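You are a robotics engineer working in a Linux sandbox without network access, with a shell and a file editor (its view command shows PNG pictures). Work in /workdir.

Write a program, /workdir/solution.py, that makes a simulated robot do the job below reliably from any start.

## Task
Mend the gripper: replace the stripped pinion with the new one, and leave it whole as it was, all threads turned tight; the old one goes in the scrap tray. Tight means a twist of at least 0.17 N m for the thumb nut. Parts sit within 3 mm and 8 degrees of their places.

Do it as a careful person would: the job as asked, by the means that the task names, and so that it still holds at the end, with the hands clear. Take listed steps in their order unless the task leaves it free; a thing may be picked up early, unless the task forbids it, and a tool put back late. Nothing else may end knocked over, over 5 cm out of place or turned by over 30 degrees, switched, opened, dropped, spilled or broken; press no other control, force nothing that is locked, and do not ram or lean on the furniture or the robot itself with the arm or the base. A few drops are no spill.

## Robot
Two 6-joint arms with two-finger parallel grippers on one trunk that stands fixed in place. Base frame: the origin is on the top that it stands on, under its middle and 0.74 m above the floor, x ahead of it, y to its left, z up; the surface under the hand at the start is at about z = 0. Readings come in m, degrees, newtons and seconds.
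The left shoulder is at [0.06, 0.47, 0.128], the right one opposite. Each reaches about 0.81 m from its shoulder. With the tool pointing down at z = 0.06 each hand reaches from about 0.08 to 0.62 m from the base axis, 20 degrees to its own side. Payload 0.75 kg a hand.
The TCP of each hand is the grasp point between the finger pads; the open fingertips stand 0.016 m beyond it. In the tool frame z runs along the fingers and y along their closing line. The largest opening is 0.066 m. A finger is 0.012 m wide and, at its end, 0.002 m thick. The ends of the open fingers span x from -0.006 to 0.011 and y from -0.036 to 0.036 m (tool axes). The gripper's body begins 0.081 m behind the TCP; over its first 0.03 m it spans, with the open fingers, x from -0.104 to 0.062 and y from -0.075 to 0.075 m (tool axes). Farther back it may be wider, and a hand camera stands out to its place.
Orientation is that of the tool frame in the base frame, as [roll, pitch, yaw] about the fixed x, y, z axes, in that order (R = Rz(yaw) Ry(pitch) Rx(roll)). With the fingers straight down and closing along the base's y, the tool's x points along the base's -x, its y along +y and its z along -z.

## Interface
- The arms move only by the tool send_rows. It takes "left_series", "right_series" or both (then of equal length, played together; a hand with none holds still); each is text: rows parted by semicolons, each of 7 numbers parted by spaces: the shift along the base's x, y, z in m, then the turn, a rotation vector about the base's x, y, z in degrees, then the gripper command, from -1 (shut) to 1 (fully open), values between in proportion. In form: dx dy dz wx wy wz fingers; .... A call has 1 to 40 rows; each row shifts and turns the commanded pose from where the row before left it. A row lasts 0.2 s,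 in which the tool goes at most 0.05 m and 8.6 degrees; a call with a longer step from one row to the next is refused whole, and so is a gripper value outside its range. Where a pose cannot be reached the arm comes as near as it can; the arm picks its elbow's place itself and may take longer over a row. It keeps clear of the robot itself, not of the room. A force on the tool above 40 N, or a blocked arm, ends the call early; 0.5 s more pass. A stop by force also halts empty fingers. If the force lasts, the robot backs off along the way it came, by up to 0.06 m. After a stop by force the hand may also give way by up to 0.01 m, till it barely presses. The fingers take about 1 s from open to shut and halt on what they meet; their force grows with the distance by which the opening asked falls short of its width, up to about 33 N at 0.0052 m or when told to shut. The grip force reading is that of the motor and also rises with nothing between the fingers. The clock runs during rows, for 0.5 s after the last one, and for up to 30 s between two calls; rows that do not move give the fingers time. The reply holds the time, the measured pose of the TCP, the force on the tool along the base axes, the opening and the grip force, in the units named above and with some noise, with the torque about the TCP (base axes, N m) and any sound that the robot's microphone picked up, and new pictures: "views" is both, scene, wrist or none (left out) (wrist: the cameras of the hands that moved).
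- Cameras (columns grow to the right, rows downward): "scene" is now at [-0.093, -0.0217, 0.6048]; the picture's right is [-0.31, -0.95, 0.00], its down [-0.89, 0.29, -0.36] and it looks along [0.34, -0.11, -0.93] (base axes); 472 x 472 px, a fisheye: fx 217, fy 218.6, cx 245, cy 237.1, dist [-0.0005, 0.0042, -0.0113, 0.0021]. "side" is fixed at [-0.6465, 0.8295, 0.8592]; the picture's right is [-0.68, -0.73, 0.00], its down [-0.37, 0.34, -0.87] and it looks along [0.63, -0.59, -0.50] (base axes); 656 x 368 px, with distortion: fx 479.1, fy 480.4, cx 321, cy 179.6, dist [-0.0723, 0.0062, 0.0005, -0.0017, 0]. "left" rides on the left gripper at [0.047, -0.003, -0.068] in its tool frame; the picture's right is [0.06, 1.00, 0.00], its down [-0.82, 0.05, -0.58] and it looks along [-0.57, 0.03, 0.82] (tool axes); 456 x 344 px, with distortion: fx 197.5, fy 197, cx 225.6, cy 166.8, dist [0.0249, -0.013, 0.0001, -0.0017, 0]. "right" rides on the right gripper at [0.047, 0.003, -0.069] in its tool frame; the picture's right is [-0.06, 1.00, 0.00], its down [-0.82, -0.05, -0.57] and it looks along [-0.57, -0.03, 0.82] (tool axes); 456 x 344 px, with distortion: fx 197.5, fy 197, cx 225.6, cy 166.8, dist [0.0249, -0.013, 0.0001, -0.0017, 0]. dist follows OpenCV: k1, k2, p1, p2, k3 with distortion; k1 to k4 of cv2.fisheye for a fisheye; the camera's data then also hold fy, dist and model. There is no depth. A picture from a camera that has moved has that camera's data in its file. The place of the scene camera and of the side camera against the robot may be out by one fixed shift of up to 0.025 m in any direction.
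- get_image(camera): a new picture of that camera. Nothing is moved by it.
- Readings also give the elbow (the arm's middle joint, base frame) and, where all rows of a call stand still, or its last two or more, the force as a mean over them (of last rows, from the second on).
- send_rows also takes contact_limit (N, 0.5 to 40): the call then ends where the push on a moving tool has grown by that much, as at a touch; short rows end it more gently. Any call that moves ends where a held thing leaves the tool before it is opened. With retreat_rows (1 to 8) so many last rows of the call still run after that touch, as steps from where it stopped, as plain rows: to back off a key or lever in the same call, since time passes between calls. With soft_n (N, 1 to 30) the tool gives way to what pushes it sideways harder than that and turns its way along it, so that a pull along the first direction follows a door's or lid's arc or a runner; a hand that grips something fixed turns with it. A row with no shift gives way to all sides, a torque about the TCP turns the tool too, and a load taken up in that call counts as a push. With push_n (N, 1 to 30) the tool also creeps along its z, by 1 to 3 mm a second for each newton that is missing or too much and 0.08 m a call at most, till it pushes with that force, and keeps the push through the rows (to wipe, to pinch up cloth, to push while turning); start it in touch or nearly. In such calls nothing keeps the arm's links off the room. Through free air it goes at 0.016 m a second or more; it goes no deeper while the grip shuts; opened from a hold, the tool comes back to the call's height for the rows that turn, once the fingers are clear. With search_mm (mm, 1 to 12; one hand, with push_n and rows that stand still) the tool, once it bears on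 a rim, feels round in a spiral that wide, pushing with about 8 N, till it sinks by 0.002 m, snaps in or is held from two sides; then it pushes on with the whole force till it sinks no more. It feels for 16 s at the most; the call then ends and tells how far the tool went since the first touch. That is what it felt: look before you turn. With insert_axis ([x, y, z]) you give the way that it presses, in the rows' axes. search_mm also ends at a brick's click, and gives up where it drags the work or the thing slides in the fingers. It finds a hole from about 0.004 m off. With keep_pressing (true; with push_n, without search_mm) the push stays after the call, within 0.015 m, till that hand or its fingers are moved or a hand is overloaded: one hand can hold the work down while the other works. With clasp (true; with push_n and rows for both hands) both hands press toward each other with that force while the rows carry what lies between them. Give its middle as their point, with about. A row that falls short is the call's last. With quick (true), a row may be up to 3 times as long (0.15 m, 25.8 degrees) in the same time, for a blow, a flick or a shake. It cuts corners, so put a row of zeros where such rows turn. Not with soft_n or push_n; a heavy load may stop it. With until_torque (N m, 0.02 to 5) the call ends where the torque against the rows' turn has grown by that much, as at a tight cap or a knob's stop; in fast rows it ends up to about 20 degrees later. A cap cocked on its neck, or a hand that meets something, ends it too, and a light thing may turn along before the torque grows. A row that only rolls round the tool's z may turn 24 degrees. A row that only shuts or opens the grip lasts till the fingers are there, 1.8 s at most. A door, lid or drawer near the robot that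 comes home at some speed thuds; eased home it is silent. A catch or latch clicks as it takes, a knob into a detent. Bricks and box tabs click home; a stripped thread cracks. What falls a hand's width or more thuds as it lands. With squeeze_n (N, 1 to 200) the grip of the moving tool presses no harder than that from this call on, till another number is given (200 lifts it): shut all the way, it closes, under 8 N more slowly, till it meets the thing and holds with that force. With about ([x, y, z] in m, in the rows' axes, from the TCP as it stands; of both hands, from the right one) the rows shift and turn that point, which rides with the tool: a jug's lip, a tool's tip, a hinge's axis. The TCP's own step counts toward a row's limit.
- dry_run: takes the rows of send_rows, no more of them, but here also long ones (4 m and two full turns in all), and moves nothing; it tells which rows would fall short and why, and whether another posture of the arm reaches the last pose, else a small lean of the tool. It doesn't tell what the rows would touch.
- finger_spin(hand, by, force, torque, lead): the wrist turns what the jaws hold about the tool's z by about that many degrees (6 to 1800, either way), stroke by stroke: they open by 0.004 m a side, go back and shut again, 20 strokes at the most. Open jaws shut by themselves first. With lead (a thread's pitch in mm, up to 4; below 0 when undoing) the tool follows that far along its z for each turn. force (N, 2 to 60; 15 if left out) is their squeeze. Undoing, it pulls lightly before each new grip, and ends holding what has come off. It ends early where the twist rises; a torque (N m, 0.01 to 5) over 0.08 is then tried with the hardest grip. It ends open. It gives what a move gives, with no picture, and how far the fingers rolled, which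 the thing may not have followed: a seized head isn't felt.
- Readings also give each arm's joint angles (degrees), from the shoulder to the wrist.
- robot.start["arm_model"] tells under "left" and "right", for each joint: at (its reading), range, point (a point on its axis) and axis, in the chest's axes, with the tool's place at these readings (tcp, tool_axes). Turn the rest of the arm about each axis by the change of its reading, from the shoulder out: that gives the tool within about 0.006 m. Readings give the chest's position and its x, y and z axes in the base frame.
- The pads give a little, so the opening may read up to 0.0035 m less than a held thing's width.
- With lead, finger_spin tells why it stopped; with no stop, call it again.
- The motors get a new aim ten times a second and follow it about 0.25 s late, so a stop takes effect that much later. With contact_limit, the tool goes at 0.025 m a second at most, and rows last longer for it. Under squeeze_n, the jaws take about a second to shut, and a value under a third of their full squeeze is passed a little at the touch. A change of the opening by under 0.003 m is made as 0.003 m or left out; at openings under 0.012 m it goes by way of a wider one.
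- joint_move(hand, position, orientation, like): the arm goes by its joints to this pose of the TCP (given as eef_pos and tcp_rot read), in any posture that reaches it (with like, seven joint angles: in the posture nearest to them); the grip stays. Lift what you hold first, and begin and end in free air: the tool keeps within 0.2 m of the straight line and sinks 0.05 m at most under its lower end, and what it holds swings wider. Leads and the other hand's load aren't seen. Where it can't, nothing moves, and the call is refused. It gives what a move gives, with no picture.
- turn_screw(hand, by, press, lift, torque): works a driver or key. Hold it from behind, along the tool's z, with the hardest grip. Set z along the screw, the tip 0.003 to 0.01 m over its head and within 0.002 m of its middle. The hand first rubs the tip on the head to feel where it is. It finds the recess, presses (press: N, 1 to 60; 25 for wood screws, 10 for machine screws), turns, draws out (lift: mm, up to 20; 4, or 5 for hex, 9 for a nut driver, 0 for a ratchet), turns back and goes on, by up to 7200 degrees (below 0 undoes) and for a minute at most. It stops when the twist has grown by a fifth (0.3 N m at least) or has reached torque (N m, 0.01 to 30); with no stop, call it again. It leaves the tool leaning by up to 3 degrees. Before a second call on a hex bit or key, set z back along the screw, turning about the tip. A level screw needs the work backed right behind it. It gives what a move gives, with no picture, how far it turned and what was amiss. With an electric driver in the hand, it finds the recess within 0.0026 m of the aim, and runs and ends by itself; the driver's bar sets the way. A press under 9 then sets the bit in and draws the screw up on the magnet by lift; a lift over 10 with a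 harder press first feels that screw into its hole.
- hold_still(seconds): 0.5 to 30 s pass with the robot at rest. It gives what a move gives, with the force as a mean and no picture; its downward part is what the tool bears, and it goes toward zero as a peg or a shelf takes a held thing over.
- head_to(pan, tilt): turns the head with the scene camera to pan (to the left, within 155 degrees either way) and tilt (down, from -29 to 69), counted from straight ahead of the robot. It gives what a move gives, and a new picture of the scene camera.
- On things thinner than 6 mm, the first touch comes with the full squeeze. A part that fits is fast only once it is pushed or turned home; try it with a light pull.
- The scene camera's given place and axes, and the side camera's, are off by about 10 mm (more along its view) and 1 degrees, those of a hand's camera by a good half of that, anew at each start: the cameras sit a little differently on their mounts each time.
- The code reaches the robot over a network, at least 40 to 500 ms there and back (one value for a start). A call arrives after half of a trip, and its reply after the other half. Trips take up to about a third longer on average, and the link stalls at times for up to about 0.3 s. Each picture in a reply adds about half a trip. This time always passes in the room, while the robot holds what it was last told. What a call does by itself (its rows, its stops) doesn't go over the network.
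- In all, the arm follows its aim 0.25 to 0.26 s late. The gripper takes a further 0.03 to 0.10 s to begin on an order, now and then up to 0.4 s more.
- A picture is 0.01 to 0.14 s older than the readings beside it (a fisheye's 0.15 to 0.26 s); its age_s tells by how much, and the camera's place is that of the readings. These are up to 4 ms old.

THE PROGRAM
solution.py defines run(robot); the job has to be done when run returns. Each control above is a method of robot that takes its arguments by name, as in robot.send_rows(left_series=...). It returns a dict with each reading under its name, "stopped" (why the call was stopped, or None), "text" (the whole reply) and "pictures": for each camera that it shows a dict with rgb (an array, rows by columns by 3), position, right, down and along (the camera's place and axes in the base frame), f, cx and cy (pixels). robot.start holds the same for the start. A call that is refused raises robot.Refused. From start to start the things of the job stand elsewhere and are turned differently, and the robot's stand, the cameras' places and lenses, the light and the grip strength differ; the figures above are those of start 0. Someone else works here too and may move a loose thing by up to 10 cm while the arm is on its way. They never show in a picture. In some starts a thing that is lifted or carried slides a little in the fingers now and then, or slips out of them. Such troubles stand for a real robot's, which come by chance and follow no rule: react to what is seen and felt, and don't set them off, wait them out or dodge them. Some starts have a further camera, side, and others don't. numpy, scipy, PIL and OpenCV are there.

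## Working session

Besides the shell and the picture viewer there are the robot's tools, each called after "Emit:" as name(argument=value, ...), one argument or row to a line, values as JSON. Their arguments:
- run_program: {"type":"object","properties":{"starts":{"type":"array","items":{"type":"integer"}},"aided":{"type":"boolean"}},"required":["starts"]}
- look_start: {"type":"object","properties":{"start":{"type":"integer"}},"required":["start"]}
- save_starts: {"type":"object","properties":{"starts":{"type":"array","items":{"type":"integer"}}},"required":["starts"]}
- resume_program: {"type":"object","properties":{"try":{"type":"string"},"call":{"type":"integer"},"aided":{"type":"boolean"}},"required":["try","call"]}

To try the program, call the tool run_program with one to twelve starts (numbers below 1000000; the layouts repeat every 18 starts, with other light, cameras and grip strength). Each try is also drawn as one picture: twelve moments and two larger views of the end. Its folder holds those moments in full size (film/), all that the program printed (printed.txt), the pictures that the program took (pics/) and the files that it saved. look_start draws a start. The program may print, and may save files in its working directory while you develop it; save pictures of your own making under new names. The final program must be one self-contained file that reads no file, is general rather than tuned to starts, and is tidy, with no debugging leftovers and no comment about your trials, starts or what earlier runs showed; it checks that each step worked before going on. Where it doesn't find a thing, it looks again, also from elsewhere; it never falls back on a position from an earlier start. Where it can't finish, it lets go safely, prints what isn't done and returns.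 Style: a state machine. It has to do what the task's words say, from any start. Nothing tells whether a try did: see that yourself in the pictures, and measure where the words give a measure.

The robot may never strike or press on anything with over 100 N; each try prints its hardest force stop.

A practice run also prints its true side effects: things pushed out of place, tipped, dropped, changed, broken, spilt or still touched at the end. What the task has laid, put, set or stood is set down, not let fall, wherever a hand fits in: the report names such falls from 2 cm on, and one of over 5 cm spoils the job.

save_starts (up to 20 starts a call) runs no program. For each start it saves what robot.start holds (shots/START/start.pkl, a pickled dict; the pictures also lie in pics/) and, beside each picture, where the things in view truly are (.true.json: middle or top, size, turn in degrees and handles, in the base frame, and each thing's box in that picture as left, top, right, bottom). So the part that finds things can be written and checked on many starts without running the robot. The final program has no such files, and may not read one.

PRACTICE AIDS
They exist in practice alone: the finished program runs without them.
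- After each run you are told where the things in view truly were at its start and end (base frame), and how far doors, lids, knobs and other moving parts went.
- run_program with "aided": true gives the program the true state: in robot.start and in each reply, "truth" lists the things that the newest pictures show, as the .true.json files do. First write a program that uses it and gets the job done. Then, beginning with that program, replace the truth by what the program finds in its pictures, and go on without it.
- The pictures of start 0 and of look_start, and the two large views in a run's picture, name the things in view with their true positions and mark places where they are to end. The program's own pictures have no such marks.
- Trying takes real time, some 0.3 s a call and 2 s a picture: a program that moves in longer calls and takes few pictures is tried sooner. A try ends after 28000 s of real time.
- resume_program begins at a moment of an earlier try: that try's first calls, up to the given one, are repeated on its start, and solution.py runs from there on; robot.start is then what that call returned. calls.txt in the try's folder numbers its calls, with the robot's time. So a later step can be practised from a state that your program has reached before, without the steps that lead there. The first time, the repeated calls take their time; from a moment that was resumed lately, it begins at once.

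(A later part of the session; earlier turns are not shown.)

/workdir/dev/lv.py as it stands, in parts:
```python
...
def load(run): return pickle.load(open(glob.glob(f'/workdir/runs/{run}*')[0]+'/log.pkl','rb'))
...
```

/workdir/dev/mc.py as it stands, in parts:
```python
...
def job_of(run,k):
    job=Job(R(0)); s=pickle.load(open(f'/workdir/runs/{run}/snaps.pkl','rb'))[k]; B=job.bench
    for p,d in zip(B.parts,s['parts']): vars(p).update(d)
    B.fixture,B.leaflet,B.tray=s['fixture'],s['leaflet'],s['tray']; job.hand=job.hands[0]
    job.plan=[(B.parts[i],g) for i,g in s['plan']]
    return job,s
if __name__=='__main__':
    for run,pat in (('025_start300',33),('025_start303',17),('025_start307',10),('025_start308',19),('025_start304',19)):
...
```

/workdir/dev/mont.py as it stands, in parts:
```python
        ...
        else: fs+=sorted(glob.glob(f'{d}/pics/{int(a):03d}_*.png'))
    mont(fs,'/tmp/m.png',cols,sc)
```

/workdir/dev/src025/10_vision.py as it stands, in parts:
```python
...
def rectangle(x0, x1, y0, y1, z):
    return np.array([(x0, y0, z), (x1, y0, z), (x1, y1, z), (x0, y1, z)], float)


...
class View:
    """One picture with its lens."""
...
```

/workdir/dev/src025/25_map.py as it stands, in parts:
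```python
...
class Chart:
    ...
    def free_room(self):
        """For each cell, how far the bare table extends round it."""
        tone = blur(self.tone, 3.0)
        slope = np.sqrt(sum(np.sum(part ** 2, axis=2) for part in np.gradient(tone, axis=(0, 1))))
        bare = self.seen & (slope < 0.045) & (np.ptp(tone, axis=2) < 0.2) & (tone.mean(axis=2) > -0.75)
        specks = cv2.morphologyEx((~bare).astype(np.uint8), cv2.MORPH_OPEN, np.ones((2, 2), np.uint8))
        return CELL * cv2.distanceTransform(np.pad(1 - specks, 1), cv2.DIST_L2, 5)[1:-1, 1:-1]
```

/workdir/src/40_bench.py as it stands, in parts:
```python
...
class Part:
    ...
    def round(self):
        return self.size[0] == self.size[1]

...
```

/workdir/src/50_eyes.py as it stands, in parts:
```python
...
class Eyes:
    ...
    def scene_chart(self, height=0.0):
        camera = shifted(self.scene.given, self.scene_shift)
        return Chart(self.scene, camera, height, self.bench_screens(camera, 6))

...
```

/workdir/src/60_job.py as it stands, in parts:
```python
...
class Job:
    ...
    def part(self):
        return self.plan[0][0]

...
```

```bash
cd /workdir; f=runs/026_start321/log.txt; n=$(grep -n "^DROP" $f | tail -1 | cut -d: -f1); sed -n "$((n-45)),$((n+2))p" $f | cut -c1-260
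```

```text
    t 1096.0 r p [ 265.4 -304.   204.5] r [-0.1 -0.3 -0.3] gap 65.8 gf 0.1 F [3.6, 4.1, -0.1] tw 0.00 q5 38.2 
    t 1098.2 r p [ 319.4 -403.   206.8] r [ 0.1 -0.4  0.1] gap 65.8 gf 0.0 F [-7.5, -2.1, -6.6] tw 0.02 q5 14.2 
    t 1100.4 r p [ 375.2 -501.4  205.2] r [-0.2  0.  -0. ] gap 65.8 gf 0.1 F [-0.5, 0.2, 0.0] tw -0.02 q5 -4.6 
    t 1102.2 r p [ 376.2 -501.   180.6] r [ 0.2 -0.3 -0. ] gap 65.8 gf 0.0 F [-6.1, 0.1, -3.0] tw 0.01 q5 -4.9 
    t 1103.3 r p [ 376.3 -501.   180.7] r [ 0.2 -0.3 -0. ] gap 65.8 gf 0.1 F [-4.7, 1.1, -4.2] tw -0.03 q5 -4.9 
    t 1104.1 r p [ 376.3 -501.   180.7] r [ 0.2 -0.3 -0. ] gap 65.8 gf 0.2 F [0.0, 0.6, 0.8] tw -0.04 q5 -4.9 
  look 90 right t 1104.1
    truth [('new pinio', [140, -70, 84], -64.0, 0), ('brass bus', [367, -501, 6], -119.0, 0), ('bridge pl', [309, -415, 4], -88.0, 0), ('thumb nut', [262, -298, 10], -35.0, 0), ('thumb nut', [187, -248, 10], -173.0, 0), ('stripped ', [35, -230, 14], 102.0, 0)]
    see_again bush True [((0.92), np.int64(121))] 1 at [ 382.23 -496.72   -5.37] tilt 6.8 yaw -29.6 0.1s
    t 1105.2 r p [ 376.3 -501.1  180.7] r [ 0.2 -0.3 -0. ] gap 65.8 gf 0.1 F [0.2, 1.2, 0.8] tw -0.03 q5 -4.9 
    t 1107.7 r p [ 382.7 -495.9  102.7] r [ 0.3 -6.7  2.5] gap 65.8 gf 0.0 F [2.8, -0.5, 2.2] tw -0.01 q5 -7.7 
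  look 91 right t 1107.7
    truth [('new pinio', [140, -70, 84], -64.0, 0), ('brass bus', [367, -501, 6], -119.0, 0), ('bridge pl', [309, -415, 4], -88.0, 0), ('thumb nut', [262, -298, 10], -35.0, 0), ('thumb nut', [187, -248, 10], -173.0, 0), ('stripped ', [35, -230, 14], 102.0, 0)]
    see_again bush True [((0.35), np.int64(46))] 1 at [ 375.38 -502.67   -6.75] tilt 7.3 yaw -29.4 0.1s
    t 1109.5 r p [ 382.7 -495.8  102.5] r [ 0.3 -6.7  2.4] gap 33.7 gf 0.0 F [4.0, -0.2, 2.7] tw 0.01 q5 -7.7 
    t 1112.3 r p [ 371.9 -503.4   55.8] r [ 0.8 -7.2  2.5] gap 33.7 gf 0.0 F [-0.4, 1.1, 2.4] tw 0.01 q5 -10.9 
  look 92 right t 1112.3
    truth [('new pinio', [140, -70, 84], -64.0, 0), ('brass bus', [367, -501, 6], -119.0, 0), ('bridge pl', [309, -415, 4], -88.0, 0), ('thumb nut', [262, -298, 10], -35.0, 0), ('thumb nut', [187, -248, 10], -173.0, 0), ('stripped ', [35, -230, 14], 102.0, 0)]
    see_again bush True [((0.83), np.int64(130))] 1 at [ 372.45 -501.69   -6.68] tilt 7.3 yaw -30.1 0.1s
    t 1113.6 r p [ 372.  -503.4   55.8] r [ 0.8 -7.3  2.5] gap 33.7 gf 0.1 F [-0.3, 1.5, 1.5] tw 0.03 q5 -10.9 
    t 1116.2 r p [ 370.2 -501.1   28. ] r [-0.4 -7.1  1.8] gap 33.7 gf 0.1 F [2.1, -0.2, 0.8] tw 0.05 q5 -8.5 
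  look 93 right t 1116.2
    truth [('new pinio', [140, -70, 84], -64.0, 0), ('brass bus', [367, -501, 6], -119.0, 0), ('bridge pl', [309, -415, 4], -88.0, 0), ('thumb nut', [262, -298, 10], -35.0, 0), ('thumb nut', [187, -248, 10], -173.0, 0), ('stripped ', [35, -230, 14], 102.0, 0)]
    see_again bush True [((0.85), np.int64(134))] 1 at [ 369.53 -502.48   -6.5 ] tilt 7.2 yaw -30.5 0.1s
    t 1117.6 r p [ 370.2 -501.1   28. ] r [-0.4 -7.1  1.8] gap 33.7 gf 0.0 F [1.7, 0.3, 1.4] tw 0.02 q5 -8.5 
    t 1119.8 r p [ 368.9 -501.5   11. ] r [-0.8 -6.9  1.7] gap 33.7 gf 0.1 F [3.0, 0.1, 0.8] tw 0.09 q5 -8.0 
  look 94 right t 1119.8
    truth [('new pinio', [140, -70, 84], -64.0, 0), ('brass bus', [367, -501, 6], -119.0, 0), ('bridge pl', [309, -415, 4], -88.0, 0), ('thumb nut', [262, -298, 10], -35.0, 0), ('thumb nut', [187, -248, 10], -173.0, 0), ('stripped ', [35, -230, 14], 102.0, 0)]
    see_again bush True [((0.81), np.int64(127))] 1 at [ 367.49 -502.7    -5.95] tilt 6.0 yaw -30.2 0.1s
    t 1122.5 r p [ 367.6 -502.6   11.2] r [-0.2 -6.1  1.6] gap 33.7 gf 0.1 F [-6.2, 1.6, -1.4] tw 0.03 q5 -8.9 
    t 1124.1 r p [ 367.7 -503.4   11.1] r [-0.4 -6.1  1.6] gap 18.8 gf 33.1 F [2.6, -1.2, 3.5] tw 0.07 q5 -8.6 
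STATE 38 lift bush seat t 1124.1 calls 626
    t 1125.9 r p [ 368.2 -503.7   14.3] r [-0.6 -5.9  1.6] gap 18.8 gf 32.4 F [0.4, -0.4, -11.0] tw -0.04 q5 -8.5 
    t 1127.5 r p [ 367.8 -503.9   19.5] r [-0.6 -5.9  1.7] gap 18.8 gf 33.0 F [0.7, 0.4, -10.8] tw -0.02 q5 -8.5 
    t 1129.6 r p [ 367.5 -504.9   37.4] r [-0.8 -5.8  1.8] gap 18.8 gf 32.8 F [2.3, -1.4, -4.2] tw -0.04 q5 -8.3 
STATE 39 carry bush seat t 1129.6 calls 629
  look 95 right t 1129.6
    truth [('new pinio', [140, -70, 84], -64.0, 0), ('brass bus', [366, -504, 32], -118.0, 1), ('bridge pl', [309, -415, 4], -88.0, 0), ('thumb nut', [262, -298, 10], -35.0, 0), ('thumb nut', [187, -248, 10], -173.0, 0), ('stripped ', [35, -230, 14], 102.0, 0)
    see_hold bush True [((0.77), np.int64(80))] 1 hold [ 1.26 -0.02 17.48] [-0.15 -0.4  31.66] 0.0s
STATE 40 fit bush seat t 1129.6 calls 630
    t 1130.6 r p [ 367.6 -504.8   37.4] r [-0.8 -5.8  1.8] gap 18.8 gf 32.8 F [4.3, -1.9, 0.2] tw -0.04 q5 -8.3 
    t 1133.2 r p [ 367.4 -505.   127.5] r [-0.9 -5.6  1.2] gap 18.8 gf 32.9 F [2.8, -1.6, -4.7] tw 0.04 q5 -6.9 
    t 1135.6 r p [ 367.7 -505.8  205. ] r [-1.  -5.7  1.4] gap 58.8 gf 0.1 F [2.6, -0.4, -8.4] tw 0.05 q5 -6.8 
      TEXT heard: thud
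    t 1138.2 r p [ 367.5 -505.6  207.1] r [-0.9 -6.1  1.5] gap 0.0 gf 24.6 F [2.8, 0.7, -6.4] tw -0.04 q5 -6.8 
DROP bush seat at [ 367.46 -505.58  207.1 ] rel [ 236.71 -435.16  207.1 ]
TROUBLE fit Trouble('dropped on purpose')
STATE 41 recover bush seat t 1138.2 calls 634
```

```bash
cd /workdir; f=runs/026_start320/log.txt; n=$(grep -n "^DROP" $f | tail -1 | cut -d: -f1); sed -n "$((n-35)),$((n+2))p" $f | cut -c1-260; grep -n "stopped\|TROUBLE" $f | cut -c1-250
```

```text
    t 1451.3 l p [382.  404.3  32.9] r [-1.4 -1.3 -1.2] gap 53.9 gf 0.2 F [1.5, 0.1, 0.7] tw -0.02 q5 5.6 
      TEXT stops so far: 1, the hardest at 40 N
    t 1453.7 l p [382.3 404.7  13.3] r [-1.2 -1.8 -1.1] gap 53.9 gf 0.1 F [2.0, -0.2, 0.5] tw 0.02 q5 5.6 
      TEXT stops so far: 1, the hardest at 40 N
  look 116 left t 1453.7
    truth [('new pinio', [140, -70, 84], 39.0, 0), ('brass bus', [140, -70, 100], -141.0, 0), ('bridge pl', [376, 413, 4], 88.0, 0), ('thumb nut', [259, -305, 10], -6.0, 0), ('thumb nut', [174, -342, 10], -18.0, 180), ('stripped ', [47, -270, 14], -69.0, 0)]
    see_again bridge plate True [((0.92), np.int64(287))] 1 at [378.83 404.77  -3.6 ] tilt 2.0 yaw 179.2 0.1s
    t 1457.0 l p [379.7 405.4  14.1] r [-1.2 -1.7 -0.6] gap 53.9 gf 0.1 F [-7.1, 0.9, -1.7] tw -0.01 q5 6.2 
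      TEXT stops so far: 1, the hardest at 40 N
    t 1459.8 l p [380.9 404.6  13.5] r [-0.9 -1.7 -1.1] gap 53.9 gf 0.1 F [-6.5, 0.8, -1.2] tw 0.03 q5 6.1 
      TEXT stops so far: 1, the hardest at 40 N
    t 1461.8 l p [381.1 405.1  13.6] r [-0.8 -1.8 -0.7] gap 39.1 gf 32.7 F [-3.0, 0.6, 0.1] tw 0.05 q5 6.7 
      TEXT stops so far: 1, the hardest at 40 N
STATE 52 lift bridge plate seat t 1461.8 calls 745
    t 1463.6 l p [382.3 405.5  17.5] r [-0.6 -1.5 -0.6] gap 39.1 gf 32.9 F [4.9, -1.8, -8.5] tw 0.00 q5 7.0 
      TEXT stops so far: 1, the hardest at 40 N
    t 1465.4 l p [381.4 405.7  21.7] r [-0.6 -1.4 -0.6] gap 39.1 gf 32.4 F [0.5, -0.9, -10.6] tw -0.04 q5 7.0 
      TEXT stops so far: 1, the hardest at 40 N
    t 1467.8 l p [382.2 405.7  41.2] r [-0.4 -1.4 -0.2] gap 39.1 gf 33.0 F [1.3, -0.5, -4.2] tw 0.05 q5 7.7 
      TEXT stops so far: 1, the hardest at 40 N
STATE 53 carry bridge plate seat t 1467.8 calls 748
  look 117 left t 1467.8
    truth [('new pinio', [140, -70, 84], 39.0, 0), ('brass bus', [140, -70, 100], -141.0, 0), ('bridge pl', [378, 414, 32], 89.0, 1), ('thumb nut', [259, -305, 10], -6.0, 0), ('thumb nut', [174, -342, 10], -18.0, 180), ('stripped ', [47, -270, 14], -69.0, 0)]
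    see_hold bridge plate True [((0.96), np.int64(270))] 1 hold [ 2.97  0.01 16.9 ] [ -0.07  -0.31 179.78] 0.0s
STATE 54 fit bridge plate seat t 1467.8 calls 749
    t 1469.2 l p [382.4 405.4  41.3] r [-0.4 -1.4 -0.2] gap 39.1 gf 32.7 F [4.2, 0.7, -0.5] tw 0.05 q5 7.7 
      TEXT stops so far: 1, the hardest at 40 N
    t 1471.8 l p [382.  405.5 122.4] r [-0.4 -1.3 -0.2] gap 39.1 gf 32.8 F [-2.0, 0.1, -4.6] tw 0.04 q5 8.1 
      TEXT stops so far: 1, the hardest at 40 N
    t 1474.4 l p [382.2 404.6 205.1] r [-0.4 -1.3 -0.2] gap 39.1 gf 33.1 F [3.0, -2.0, -2.8] tw 0.02 q5 8.5 
      TEXT stops so far: 1, the hardest at 40 N
    t 1476.8 l p [382.  404.4 308.6] r [-0.5 -1.6  0.1] gap 59.2 gf 0.1 F [-12.1, 1.1, -11.0] tw -0.03 q5 9.2 
      TEXT heard: thud | stops so far: 1, the hardest at 40 N
    t 1479.4 l p [382.1 404.1 309.4] r [-0.8 -1.5 -0.2] gap 0.0 gf 25.7 F [-11.6, 1.9, -9.0] tw -0.03 q5 8.8 
      TEXT stops so far: 1, the hardest at 40 N
DROP bridge plate seat at [382.08 404.05 309.38] rel [236.51 481.5  309.38]
TROUBLE fit Trouble('dropped on purpose')
STATE 55 recover bridge plate seat t 1479.4 calls 754
481:TROUBLE park Trouble('dropped on purpose')
582:    t 812.4 r p [ 25.4 185.4 206.8] r [ 28.9 -26.8  56.9] gap 52.1 gf 0.0 F [4.2, -32.6, -11.9] tw -0.06 q5 36.4 stopped in row 11 (right hand): the force on the tool passed its limit at 40 N (the readings are from after the stop); the commanded 
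584:TROUBLE park Trouble('the right arm was stopped: stopped in row 11 (right hand): the force on the tool passed its limit at 40 N (the readings are from after the stop); the commanded pose is now the measured one')
790:TROUBLE lift Trouble('dropped on purpose')
1130:TROUBLE fit Trouble('dropped on purpose')
1391:TROUBLE fit Trouble('dropped on purpose')
1748:TROUBLE pick_up Trouble("the far thumb nut isn't where it was")
```

```bash
cd /workdir; f=runs/026_start320/log.txt; sed -n "481,600p" $f | grep -v "truth\|TEXT stops" | cut -c1-200
```

```text
TROUBLE park Trouble('dropped on purpose')
STATE 16 recover bridge plate loose t 698.5 calls 340
    t 700.1 r p [ 226.9 -253.1  205.7] r [-0.5 -0.4 -0.5] gap 0.0 gf 25.0 F [-0.6, -0.6, -3.1] tw 0.01 q5 51.2 
    t 702.1 r p [ 226.5 -253.   206.2] r [-0.5 -0.4 -0.5] gap 51.5 gf 0.0 F [-2.9, -3.0, -6.7] tw -0.02 q5 51.2 
    t 703.1 r p [ 226.4 -253.1  206.5] r [-0.5 -0.3 -0.5] gap 51.5 gf 0.1 F [-0.9, -1.4, -7.0] tw 0.02 q5 51.2 
STATE 17 locate bridge plate loose t 703.1 calls 343
STATE 18 pick_up bridge plate loose t 703.1 calls 343
    t 704.1 r p [ 226.5 -253.   206.7] r [-0.4 -0.4 -0.5] gap 51.5 gf 0.0 F [-1.8, -2.5, -6.2] tw 0.03 q5 51.2 
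    t 706.1 r p [ 229.3 -252.4  182.4] r [ 0.6 -0.1 -0.1] gap 51.5 gf 0.1 F [0.1, 1.6, 1.7] tw 0.00 q5 49.7 
    t 707.6 r p [ 229.2 -252.6  182.2] r [ 0.5 -0.1 -0.1] gap 65.4 gf 0.0 F [3.3, 2.8, 3.0] tw -0.03 q5 49.7 
    t 708.6 r p [ 228.6 -253.3  182.4] r [ 0.4  0.  -0.1] gap 65.4 gf 0.0 F [-3.5, -4.8, -6.1] tw 0.04 q5 49.7 
  look 51 right t 708.6
    spot bridge plate True [((0.99), np.int64(300)), ((0.99), np.int64(300)), ((0.99), np.int64(300))] 176 at [ 208.07 -240.85   -0.96] tilt 2.1 yaw 36.4 3.3s
    t 713.4 r p [ 228.7 -253.1  182.6] r [ 0.4 -0.1 -0.1] gap 65.4 gf 0.0 F [4.2, 3.5, 0.3] tw -0.01 q5 49.8 
    t 715.4 r p [ 228.6 -253.2  204.9] r [ 0.2 -0.2 -0.1] gap 65.4 gf 0.1 F [0.3, -1.0, -4.3] tw -0.02 q5 50.0 
    t 718.6 r p [ 211.1 -245.4  205.9] r [  0.1   0.2 -44.7] gap 65.4 gf 0.1 F [2.5, 5.7, 1.1] tw -0.05 q5 98.3 
    t 720.6 r p [ 211.7 -245.2  181.2] r [  0.4  -0.1 -44.8] gap 65.4 gf 0.0 F [2.4, 0.7, 1.9] tw 0.08 q5 98.5 
    t 722.0 r p [ 211.7 -245.2  181.1] r [  0.4  -0.1 -44.8] gap 65.4 gf 0.0 F [1.7, 0.2, 1.4] tw 0.04 q5 98.5 
    t 723.0 r p [ 211.6 -245.2  181.2] r [  0.2  -0.2 -44.8] gap 65.4 gf 0.0 F [-2.6, -7.2, -5.9] tw -0.00 q5 98.5 
    t 725.5 r p [ 211.6 -243.5  119.1] r [  0.4  -0.1 -45.3] gap 65.4 gf 0.0 F [-4.1, -4.7, -1.7] tw 0.02 q5 99.0 
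  look 52 right t 725.5
    spot bridge plate True [((0.99), np.int64(330)), ((0.99), np.int64(330)), ((0.99), np.int64(330))] 240 at [ 209.25 -242.42    0.1 ] tilt 1.6 yaw 36.2 4.4s
    t 731.7 r p [ 212.  -243.3  119.4] r [  0.4  -0.1 -45.4] gap 65.4 gf 0.0 F [0.1, -2.6, -1.6] tw 0.01 q5 99.1 
    t 734.6 r p [ 212.6 -243.4  202.7] r [ -0.1  -0.2 -45.3] gap 65.4 gf 0.2 F [-0.8, -1.9, -6.1] tw -0.00 q5 99.2 
    t 739.0 r p [ 208.1 -243.8  206.6] r [  8.  -19.   35.5] gap 65.4 gf 0.1 F [1.9, 2.8, 0.8] tw 0.01 q5 24.7 
    t 741.9 r p [ 208.7 -243.   111.8] r [  8.  -19.1  35.3] gap 65.4 gf 0.1 F [0.6, 0.6, 2.6] tw -0.06 q5 28.0 
  look 53 right t 741.9
    see_again bridge plate True [((0.99), np.int64(179))] 1 at [ 211.84 -246.07   -2.07] tilt 0.9 yaw 36.2 0.1s
    t 744.0 r p [ 208.5 -242.9  111.7] r [  7.9 -19.2  35.3] gap 53.6 gf 0.0 F [0.4, -0.5, 0.7] tw -0.01 q5 28.3 
    t 747.1 r p [ 204.4 -250.3   62.2] r [  6.3 -20.4  35.6] gap 53.6 gf 0.1 F [1.6, 0.2, 4.4] tw -0.07 q5 35.4 
  look 54 right t 747.1
    see_again bridge plate True [((0.95), np.int64(220))] 1 at [ 211.51 -246.82   -1.36] tilt 0.8 yaw 35.5 0.1s
    t 749.1 r p [ 204.4 -250.3   62. ] r [  6.3 -20.4  35.7] gap 53.6 gf 0.2 F [1.3, -0.9, 4.0] tw -0.02 q5 35.4 
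    t 751.9 r p [ 204.7 -250.5   34.8] r [  5.6 -19.9  35.5] gap 53.6 gf 0.0 F [1.5, -2.1, -0.9] tw -0.01 q5 39.3 
  look 55 right t 751.9
    see_again bridge plate True [((0.96), np.int64(296))] 1 at [ 212.18 -246.74   -1.23] tilt 1.4 yaw 35.4 0.1s
    t 753.9 r p [ 204.7 -250.5   34.8] r [  5.6 -19.9  35.5] gap 53.6 gf 0.0 F [0.5, -3.2, -0.6] tw -0.06 q5 39.3 
    t 756.3 r p [ 210.5 -249.    17.7] r [  4.9 -19.8  35.4] gap 53.6 gf 0.1 F [-1.0, 0.2, 0.3] tw 0.08 q5 41.7 
  look 56 right t 756.3
    see_again bridge plate True [((0.97), np.int64(301))] 1 at [ 212.23 -246.92   -1.06] tilt 1.3 yaw 35.3 0.1s
    t 759.8 r p [ 210.2 -247.4   18.1] r [  5.2 -20.1  35.3] gap 53.6 gf 0.0 F [-0.6, -3.0, 0.5] tw -0.05 q5 42.6 
    t 761.6 r p [ 210.5 -246.6   18.4] r [  5.2 -20.3  35.2] gap 39.1 gf 33.2 F [0.4, -0.5, -0.3] tw -0.02 q5 43.4 
STATE 19 lift bridge plate loose t 761.6 calls 372
    t 763.4 r p [ 210.5 -247.3   21.3] r [  4.8 -20.1  35. ] gap 39.1 gf 33.1 F [2.1, -0.3, -14.5] tw 0.06 q5 42.9 
    t 765.2 r p [ 210.4 -247.9   25.9] r [  4.8 -20.1  35. ] gap 39.1 gf 32.9 F [2.7, 0.2, -14.4] tw 0.06 q5 42.1 
    t 767.6 r p [ 210.  -249.    43.7] r [  4.5 -19.7  35.4] gap 39.1 gf 33.2 F [-0.5, 1.6, -7.1] tw 0.06 q5 38.0 
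STATE 20 carry bridge plate loose t 767.6 calls 375
  look 57 right t 767.6
    see_hold bridge plate True [((0.95), np.int64(267))] 1 hold [ 5.43  0.03 18.69] [-0.11 19.87  0.15] 0.0s
STATE 21 park bridge plate loose t 767.6 calls 376
    t 771.1 r p [ 210.6 -249.5  128.8] r [  4.  -19.6  35.4] gap 39.1 gf 32.6 F [2.5, 4.0, -3.0] tw -0.04 q5 30.8 
    t 773.9 r p [ 211.3 -250.   204.8] r [  4.4 -20.   35.2] gap 39.1 gf 33.1 F [2.3, -0.2, -5.2] tw -0.02 q5 27.3 
  look 58 scene
    t 776.5 r p [ 211.5 -249.5  205.3] r [  4.6 -20.2  35.3] gap 39.1 gf 32.9 F [1.5, 4.2, 3.9] tw -0.03 q5 27.3 
    t 778.9 r p [ 165.9 -150.7  205.1] r [  5.7 -19.5  41.2] gap 39.1 gf 32.8 F [-1.0, -7.4, -4.9] tw -0.06 q5 38.1 
    t 781.3 r p [120.3 -50.1 204.3] r [  7.3 -18.8  47.4] gap 39.1 gf 32.6 F [-0.1, -9.4, -6.5] tw -0.07 q5 40.1 
    t 783.7 r p [ 74.7  49.8 204.7] r [  8.6 -18.5  53.5] gap 39.1 gf 33.4 F [1.2, 3.9, 1.5] tw 0.02 q5 37.7 
    t 786.1 r p [ 29.6 148.7 209.7] r [ 20.  -23.1  57.9] gap 39.1 gf 33.2 F [-0.9, 12.3, 4.1] tw -0.02 q5 35.2 
    t 788.7 r p [ 29.6 149.1 126.1] r [ 14.4 -20.3  58.8] gap 39.1 gf 33.3 F [1.3, -3.7, -2.3] tw 0.01 q5 36.2 
    t 790.4 r p [ 32.4 148.8  72.1] r [ 11.  -18.2  59. ] gap 39.1 gf 33.0 F [3.1, -31.5, -3.6] tw 0.00 q5 36.4 
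      TEXT right hand out of reach, approached as far as the arm can: row 5 (row 5: the arm would meet the robot's body; short by 0.005 m and 0.0 degrees) | the right forearm leant on something, up to
    t 791.5 r p [ 33.2 148.   71.1] r [ 10.5 -18.1  58.9] gap 39.1 gf 33.1 F [3.2, -22.6, -7.3] tw -0.01 q5 36.4 
      TEXT the right forearm leant on something, up to 5 N
  look 59 right t 791.5
    see_hold bridge plate True [((0.94), np.int64(265))] 1 hold [ 5.43  0.01 18.74] [-0.02 19.99  0.16] 0.0s
    t 792.9 r p [ 33.7 149.6  69.8] r [ 11.  -18.3  58.9] gap 39.1 gf 33.0 F [0.3, 15.5, 5.9] tw -0.03 q5 36.5 
      TEXT right hand out of reach, approached as far as the arm can: row 1 (row 1: the arm would meet the robot's body; short by 0.012 m and 1.0 degrees) | the right forearm leant on something, up to
    t 793.9 r p [ 33.7 149.6  69.6] r [ 11.  -18.3  58.9] gap 39.1 gf 32.8 F [1.0, 2.7, 1.3] tw 0.00 q5 36.4 
      TEXT the right forearm leant on something, up to 4 N
    t 795.1 r p [ 33.4 155.9  69.5] r [ 12.7 -19.1  58.9] gap 39.1 gf 32.7 F [1.5, 8.6, 5.1] tw 0.01 q5 36.7 
      TEXT right hand out of reach, approached as far as the arm can: row 2 (row 2: the arm would meet the robot's body; short by 0.003 m and 0.0 degrees) | the right forearm leant on something, up to
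    t 796.2 r p [ 33.2 162.1  71.7] r [ 14.5 -20.2  58.6] gap 39.1 gf 33.0 F [1.2, 6.3, 2.6] tw -0.04 q5 37.0 
      TEXT the right forearm leant on something, up to 5 N
    t 797.2 r p [ 33.7 161.   69. ] r [ 14.3 -19.9  58.6] gap 39.1 gf 33.4 F [-0.4, 10.0, 1.8] tw 0.01 q5 37.0 
      TEXT right hand out of reach, approached as far as the arm can: row 1 (row 1: the arm would meet the robot's body; short by 0.006 m and 1.0 degrees) | the right forearm leant on something, up to
    t 798.3 r p [ 33.4 166.   71. ] r [ 15.9 -20.8  58.5] gap 39.1 gf 32.8 F [1.9, -5.8, 1.3] tw -0.04 q5 37.3 
      TEXT the right forearm leant on something, up to 5 N
    t 799.3 r p [ 33.5 164.9  68.9] r [ 15.6 -20.4  58.5] gap 39.1 gf 33.3 F [-0.2, 17.0, 3.5] tw 0.00 q5 37.2 
      TEXT right hand out of reach, approached as far as the arm can: row 1 (row 1: the arm would meet the robot's body; short by 0.01 m and 3.0 degrees) | the right forearm leant on something, up to 
    t 800.4 r p [ 32.8 170.3  70.9] r [ 17.1 -21.3  58.3] gap 39.1 gf 32.7 F [1.7, 3.8, 2.4] tw -0.09 q5 37.5 
      TEXT the right forearm leant on something, up to 5 N
    t 801.4 r p [ 33.2 167.2  69.3] r [ 16.2 -20.7  58.4] gap 39.1 gf 33.1 F [0.4, 6.3, 1.7] tw -0.00 q5 37.2 
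      TEXT right hand out of reach, approached as far as the arm can: row 1 (row 1: the arm would meet the robot's body; short by 0.013 m and 3.0 degrees) | the right forearm leant on something, up to
    t 802.4 r p [ 32.3 173.1  71.6] r [ 18.  -21.5  58.3] gap 39.1 gf 33.2 F [0.7, 10.6, 3.3] tw -0.09 q5 37.6 
      TEXT the right forearm leant on something, up to 5 N
    t 804.0 r p [ 31.6 179.3  74.2] r [ 20.  -22.4  58. ] gap 39.1 gf 32.8 F [-0.6, 14.0, 4.2] tw -0.05 q5 37.9 
      TEXT the right forearm leant on something, up to 6 N
    t 806.0 r p [ 31.9 178.8  73.9] r [ 19.7 -22.3  58. ] gap 52.1 gf 0.0 F [2.4, -23.5, -5.0] tw 0.00 q5 38.0 
      TEXT the right forearm leant on something, up to 4 N
    t 809.0 r p [ 28.4 183.9  95.5] r [ 21.1 -23.   58.2] gap 52.1 gf 0.1 F [1.5, -6.9, -4.0] tw -0.03 q5 37.3 
  look 60 right t 809.0
    see_again bridge plate False [((0.16), np.int64(30))] 1 at [ 32.68 176.94  52.44] tilt 7.9 yaw 59.8 0.1s
    t 812.4 r p [ 25.4 185.4 206.8] r [ 28.9 -26.8  56.9] gap 52.1 gf 0.0 F [4.2, -32.6, -11.9] tw -0.06 q5 36.4 stopped in row 11 (right hand): the force on the tool passed its limit at 40 N (the rea
TROUBLE park Trouble('the right arm was stopped: stopped in row 11 (right hand): the force on the tool passed its limit at 40 N (the readings are from after the stop); the commanded pose is now the me
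STATE 22 recover bridge plate loose t 812.4 calls 403
    t 814.0 r p [ 24.7 186.9 210.2] r [ 29.5 -26.9  56.8] gap 52.1 gf 0.0 F [1.0, -9.3, -9.2] tw 0.04 q5 36.4 
    t 815.0 r p [ 25.3 187.1 208.5] r [ 29.4 -27.   56.8] gap 52.1 gf 0.1 F [-1.3, 9.3, 0.2] tw 0.03 q5 36.5 
STATE 23 locate bridge plate loose t 815.0 calls 405
STATE 24 pick_up bridge plate loose t 815.0 calls 405
    t 817.4 r p [ 63.1  80.4 222.7] r [ 26.3 -19.9  47.5] gap 52.1 gf 0.0 F [-1.8, 4.7, -1.6] tw -0.05 q5 43.1 
    t 819.9 r p [102.1 -26.5 234.2] r [ 21.6 -13.4  38. ] gap 52.1 gf 0.0 F [-1.4, 1.9, -2.7] tw 0.00 q5 45.2 
    t 822.3 r p [ 141.2 -132.5  246. ] r [16.7 -8.1 28.5] gap 52.1 gf 0.0 F [1.8, 8.0, 4.7] tw -0.06 q5 44.1 
    t 824.6 r p [ 181.2 -238.7  257.7] r [11.1 -4.5 18.5] gap 52.1 gf 0.1 F [1.5, 1.5, -2.8] tw 0.01 q5 38.5 
    t 827.0 r p [ 219. -345.  269.] r [ 4.8 -1.2  8. ] gap 52.1 gf 0.2 F [0.8, -1.3, -7.2] tw 0.02 q5 25.3 
```

```bash
cd /workdir; ls runs | sed 's/_.*//' | uniq -c | tail -12; cat > dev/parks.py <<'E'
import pickle,sys,glob,numpy as np
for run in sorted(sum((glob.glob(f'/workdir/runs/{r}_*') for r in sys.argv[1:]),[])):
    try: S=pickle.load(open(run+'/snaps.pkl','rb'))
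    except Exception: continue
    out=[]
    for a,b in zip(S,S[1:]):
        if a['state']=='park':
            i=a['plan'][0][0]; p=b['parts'][i]
            if p['where']=='loose': out.append(('RL'[a['hand']]+'nnPbow'[i],tuple(int(v) for v in p['pose'][:2,3])))
    print(run[-12:],'fix',S[-1]['fixture'][:2,3].round() if S[-1]['fixture'] is not None else None,' '.join(f'{a}{b}' for a,b in out))
E
python3 dev/parks.py 019 020 021 025 026; grep -l "leant" runs/0{19,20,21,25,26}*/log.txt
```

```text
      6 016
     12 017
      6 018
     12 019
     12 020
     12 021
      5 022
      5 023
      6 024
     12 025
     12 026
      1 027
019_start112 fix [131.  39.] 
019_start113 fix [141.  27.] 
019_start114 fix [195.  31.] 
019_start115 fix [141.  28.] 
019_start116 fix [136.  31.] 
019_start117 fix [144.  27.] 
019_start118 fix [140. -72.] 
019_start119 fix [135.  36.] 
019_start120 fix [145.  25.] 
019_start121 fix [191. -24.] 
019_start122 fix [142. -75.] 
019_start123 fix [130. -71.] 
020_start198 fix [140. -68.] Rn(229, -236) Rn(260, -314) RP(284, -428) Rb(195, -296)
020_start199 fix [139.  32.] Rn(193, -121) Rn(110, -143) RP(315, -180) Rb(313, -284)
020_start200 fix [184.  -7.] Rn(250, -171) Rn(216, -235) RP(345, -261) Rb(253, -311) Lw(169, 153)
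020_start201 fix [188. -19.] Rn(109, -153) Rn(218, -179) RP(114, -262) Rb(305, -174)
020_start202 fix [131.  39.] Rn(286, -222) Rn(254, -294) RP(-5, -132) Rb(240, -103)
020_start203 fix [142.  27.] Rn(217, -272) Rn(280, -334) RP(11, -178) Rb(143, -283)
020_start204 fix [195.  31.] Rn(127, -124) Rn(174, -191) RP(262, -370) Rb(111, -214)
020_start205 fix [141.  28.] Rn(268, -115) Rn(255, -237) RP(285, -360) Rb(313, -181)
020_start206 fix [136.  31.] Rn(203, -123) Rn(109, -132) RP(320, -226) Rb(286, -129)
020_start207 fix [144.  27.] Rn(123, -146) Rn(115, -223) RP(288, -361) Rb(363, -213) Lw(112, 191)
020_start208 fix [140. -72.] Rn(346, -259) Rn(282, -401) RP(27, -229) Rb(352, -346)
020_start209 fix [134.  35.] Rn(202, -118) Rn(200, -197) RP(287, -293) Rb(273, -164) Lw(188, 193)
021_start201 fix [188. -20.] Rn(142, -170) Rn(225, -179) RP(72, -253) Rb(311, -174)
021_start202 fix [131.  39.] Rn(281, -236) Rn(254, -308) RP(-2, -161) Rb(235, -103)
021_start203 fix [142.  27.] Rn(218, -272) Rn(284, -353) RP(13, -181) Rb(147, -281)
021_start204 fix [195.  31.] Rn(121, -120) Rn(175, -182) RP(269, -370) Rb(112, -198) Rw(178, -260)
021_start210 fix [145.  26.] Rn(190, -129) Rn(246, -196) RP(240, -312) Rb(304, -394)
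021_start211 fix [191. -24.] Rn(259, -189) Rn(353, -204) RP(271, -311) Rb(74, -112)
021_start212 fix [142. -75.] Rn(192, -248) Rn(258, -313) RP(306, -430) Rb(350, -304)
021_start213 fix [132. -69.] Rn(179, -239) Rn(254, -301) RP(290, -417) Rb(359, -499)
021_start214 fix [202. -30.] Rn(93, -139) Rn(298, -397) RP(414, -479) Rb(90, -219)
021_start215 fix [187.  26.] Rn(113, -114) Rn(222, -127) RP(353, -286) Rb(316, -112) Lw(125, 184)
021_start217 fix [139.  32.] Rn(164, -125) Rn(97, -146) RP(286, -186) Rb(306, -291)
021_start218 fix [185.  -7.] Rn(250, -166) Rn(218, -229) RP(337, -265) Rb(235, -301) Lw(141, 148)
025_start300 fix [145.  25.] Rn(195, -130) Rn(233, -208) RP(285, -358) Rb(215, -279)
025_start301 fix [191. -24.] Rn(247, -184) Rn(341, -192) RP(278, -299) Rb(70, -92) Rn(342, -176)
025_start302 fix [142. -75.] Rn(177, -251) Rn(256, -298) RP(306, -418) Rb(197, -327) Rb(345, -309)
025_start303 fix [133. -69.] Rn(172, -246) Rn(257, -286) Rb(287, -367) Lw(222, 82) Lw(219, 79) Lw(215, 82) Lw(200, 78) Lw(223, 81)
025_start304 fix [202. -31.] Rn(89, -145) Rn(63, -208) RP(309, -448) Rb(432, -462) Lw(123, 171) Lw(121, 110) Lw(108, 111) Rw(110, 113) Lw(121, 112)
025_start305 fix [190.  27.] Rn(245, -122) Rn(141, -123) LP(83, 202) Rb(325, -111) Rb(322, -211) Rn(262, -132) Rn(329, -227)
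025_start306 fix [140. -69.] Rn(227, -247) Rn(271, -326) RP(316, -447) Rb(367, -342)
025_start307 fix [138.  32.] Rn(118, -126) RP(286, -165) Rb(304, -269) Lw(255, 214)
025_start308 fix [184.  -6.] Rn(252, -166) Rn(220, -229) Rb(326, -219) Lw(116, 138) Lw(331, 214)
025_start309 fix [187. -19.] Rn(138, -168)
025_start310 fix [131.  39.] Rn(283, -237) Ln(59, 201) RP(266, -356) Rb(382, -323)
025_start311 fix [142.  28.] Rn(220, -275) Rn(280, -351) RP(13, -197) Rb(152, -285)
026_start312 fix [195.  31.] Ln(146, 183) RP(90, -136) Rb(204, -144) Rw(158, -222) RP(141, -227)
026_start313 fix [141.  28.] Rn(260, -117) Rn(271, -197) Rb(234, -260) Lw(274, 246) Lw(78, 181)
026_start314 fix [136.  32.] Rn(117, -128) Rn(201, -118) RP(351, -222) Rb(285, -138) Rn(111, -121) Rn(329, -181)
026_start315 fix [145.  26.] Rn(117, -149) Rn(96, -222) RP(250, -359) Lw(142, 281)
026_start316 fix [140. -72.] Rn(58, -219) Rb(326, -278)
026_start317 fix [134.  36.] Rn(199, -118) Rn(201, -196) RP(262, -307) Rb(145, -134) Rb(132, -109) Rb(134, -108) Rb(89, -103)
026_start318 fix [145.  26.] Rn(200, -126) Rn(335, -335) RP(237, -310) Rb(229, -200)
026_start319 fix [191. -24.] Rn(250, -190) Rn(343, -214) RP(273, -309) Rb(397, -346) LP(356, 252) Rn(264, -245) Rn(241, -191)
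026_start320 fix [141. -75.] Rn(191, -250) Rn(256, -307) LP(380, 403) Rb(346, -311) Rn(181, -261) Rn(206, -257) Rn(188, -276) Rn(185, -258)
026_start321 fix [132. -70.] Rn(179, -245) Rn(258, -293) RP(310, -412) Rb(370, -501)
026_start322 fix [202. -30.] Rn(91, -146) Ln(151, 120)
026_start323 fix [190.  27.] Rn(142, -121) Rn(231, -124) RP(361, -281) Rb(320, -108)
runs/026_start320/log.txt
```

```bash
cd /workdir; cat dev/lib.py | head -30; cat > dev/fr.py <<'E'
"""free-room maps at park states"""
exec(open('/workdir/dev/mc.py').read().split("if __name__")[0])
import sys
def cases(run):
    S=pickle.load(open(f'/workdir/runs/{run}/snaps.pkl','rb')); L=pickle.load(open(f'/workdir/runs/{run}/log.pkl','rb'))
    lines=open(f'/workdir/runs/{run}/log.txt').read().split('\n'); k=None
    for l in lines:
        if l.startswith('STATE'): k=int(l.split()[1]) if l.split()[2]=='park' else None
        elif k is not None and l.startswith('  look') and l.split()[2]=='scene':
            yield k,L[int(l.split()[1])]; k=None
if __name__=='__main__':
  ims=[]
  for run in sys.argv[1:]:
    for k,rec in list(cases(run))[2:4]:
        job,s=job_of(run,k); job.eyes.scene=View(rec['picture']); job.eyes.scene_shift=s['shift']
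        ch=job.eyes.scene_chart(); room=ch.free_room()
        im=np.clip(np.exp(ch.tone)*150,0,255); im[room==0]*=(1,0.5,0.5); im[(room>50)]*=(0.7,1.2,0.7); im[room>71]*=(1,1,1.7)
        im=np.ascontiguousarray(np.clip(im,0,255).astype(np.uint8)[::-1,::-1])
        cv2.rectangle(im,(int((560-410)/2.5),int((650-440)/2.5)),(int((560+410)/2.5),int((650+30)/2.5)),(255,255,0),1)
        cv2.putText(im,f'{run[-3:]} {job.part.name}',(3,12),0,0.45,(255,255,0),1); ims.append(im)
  while len(ims)%3: ims.append(0*ims[0])
  cv2.imwrite('/tmp/m.png',np.vstack([np.hstack(ims[i:i+3]) for i in range(0,len(ims),3)])[...,::-1])
E
OPENBLAS_NUM_THREADS=1 python3 dev/fr.py 021_start202 021_start213 021_start214 020_start208
```

```text
import sys,glob,pickle,os
sys.path.insert(0,'/workdir/dev')
for f in sorted(glob.glob('/workdir/src/*.py')): exec(compile(open(f).read(),f,'exec'))
from lv import load,grid,show
from models0 import draw
from bundle import bundle
np.set_printoptions(precision=2,suppress=True,linewidth=200)
def toolof(r): return pose(r['reading'][:3,3]+r['error'][:3,3], r['error'][:3,:3]@r['reading'][:3,:3])
def screens_of(r): return [(fingers_bulk(r['gap']),inv(r['mount']),1.0)]
def crop_at(im,v,T,sc,half=45,pt=(0,0,10)):
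    u=v.project(apply(T,[pt]))[0]; c=((v.size-1-u)*sc).astype(int); h=int(half*sc)
    im=cv2.copyMakeBorder(im,h,h,h,h,cv2.BORDER_CONSTANT); c=np.clip(c,0,v.size*sc).astype(int)
    return im[c[1]:c[1]+2*h,c[0]:c[0]+2*h]
```

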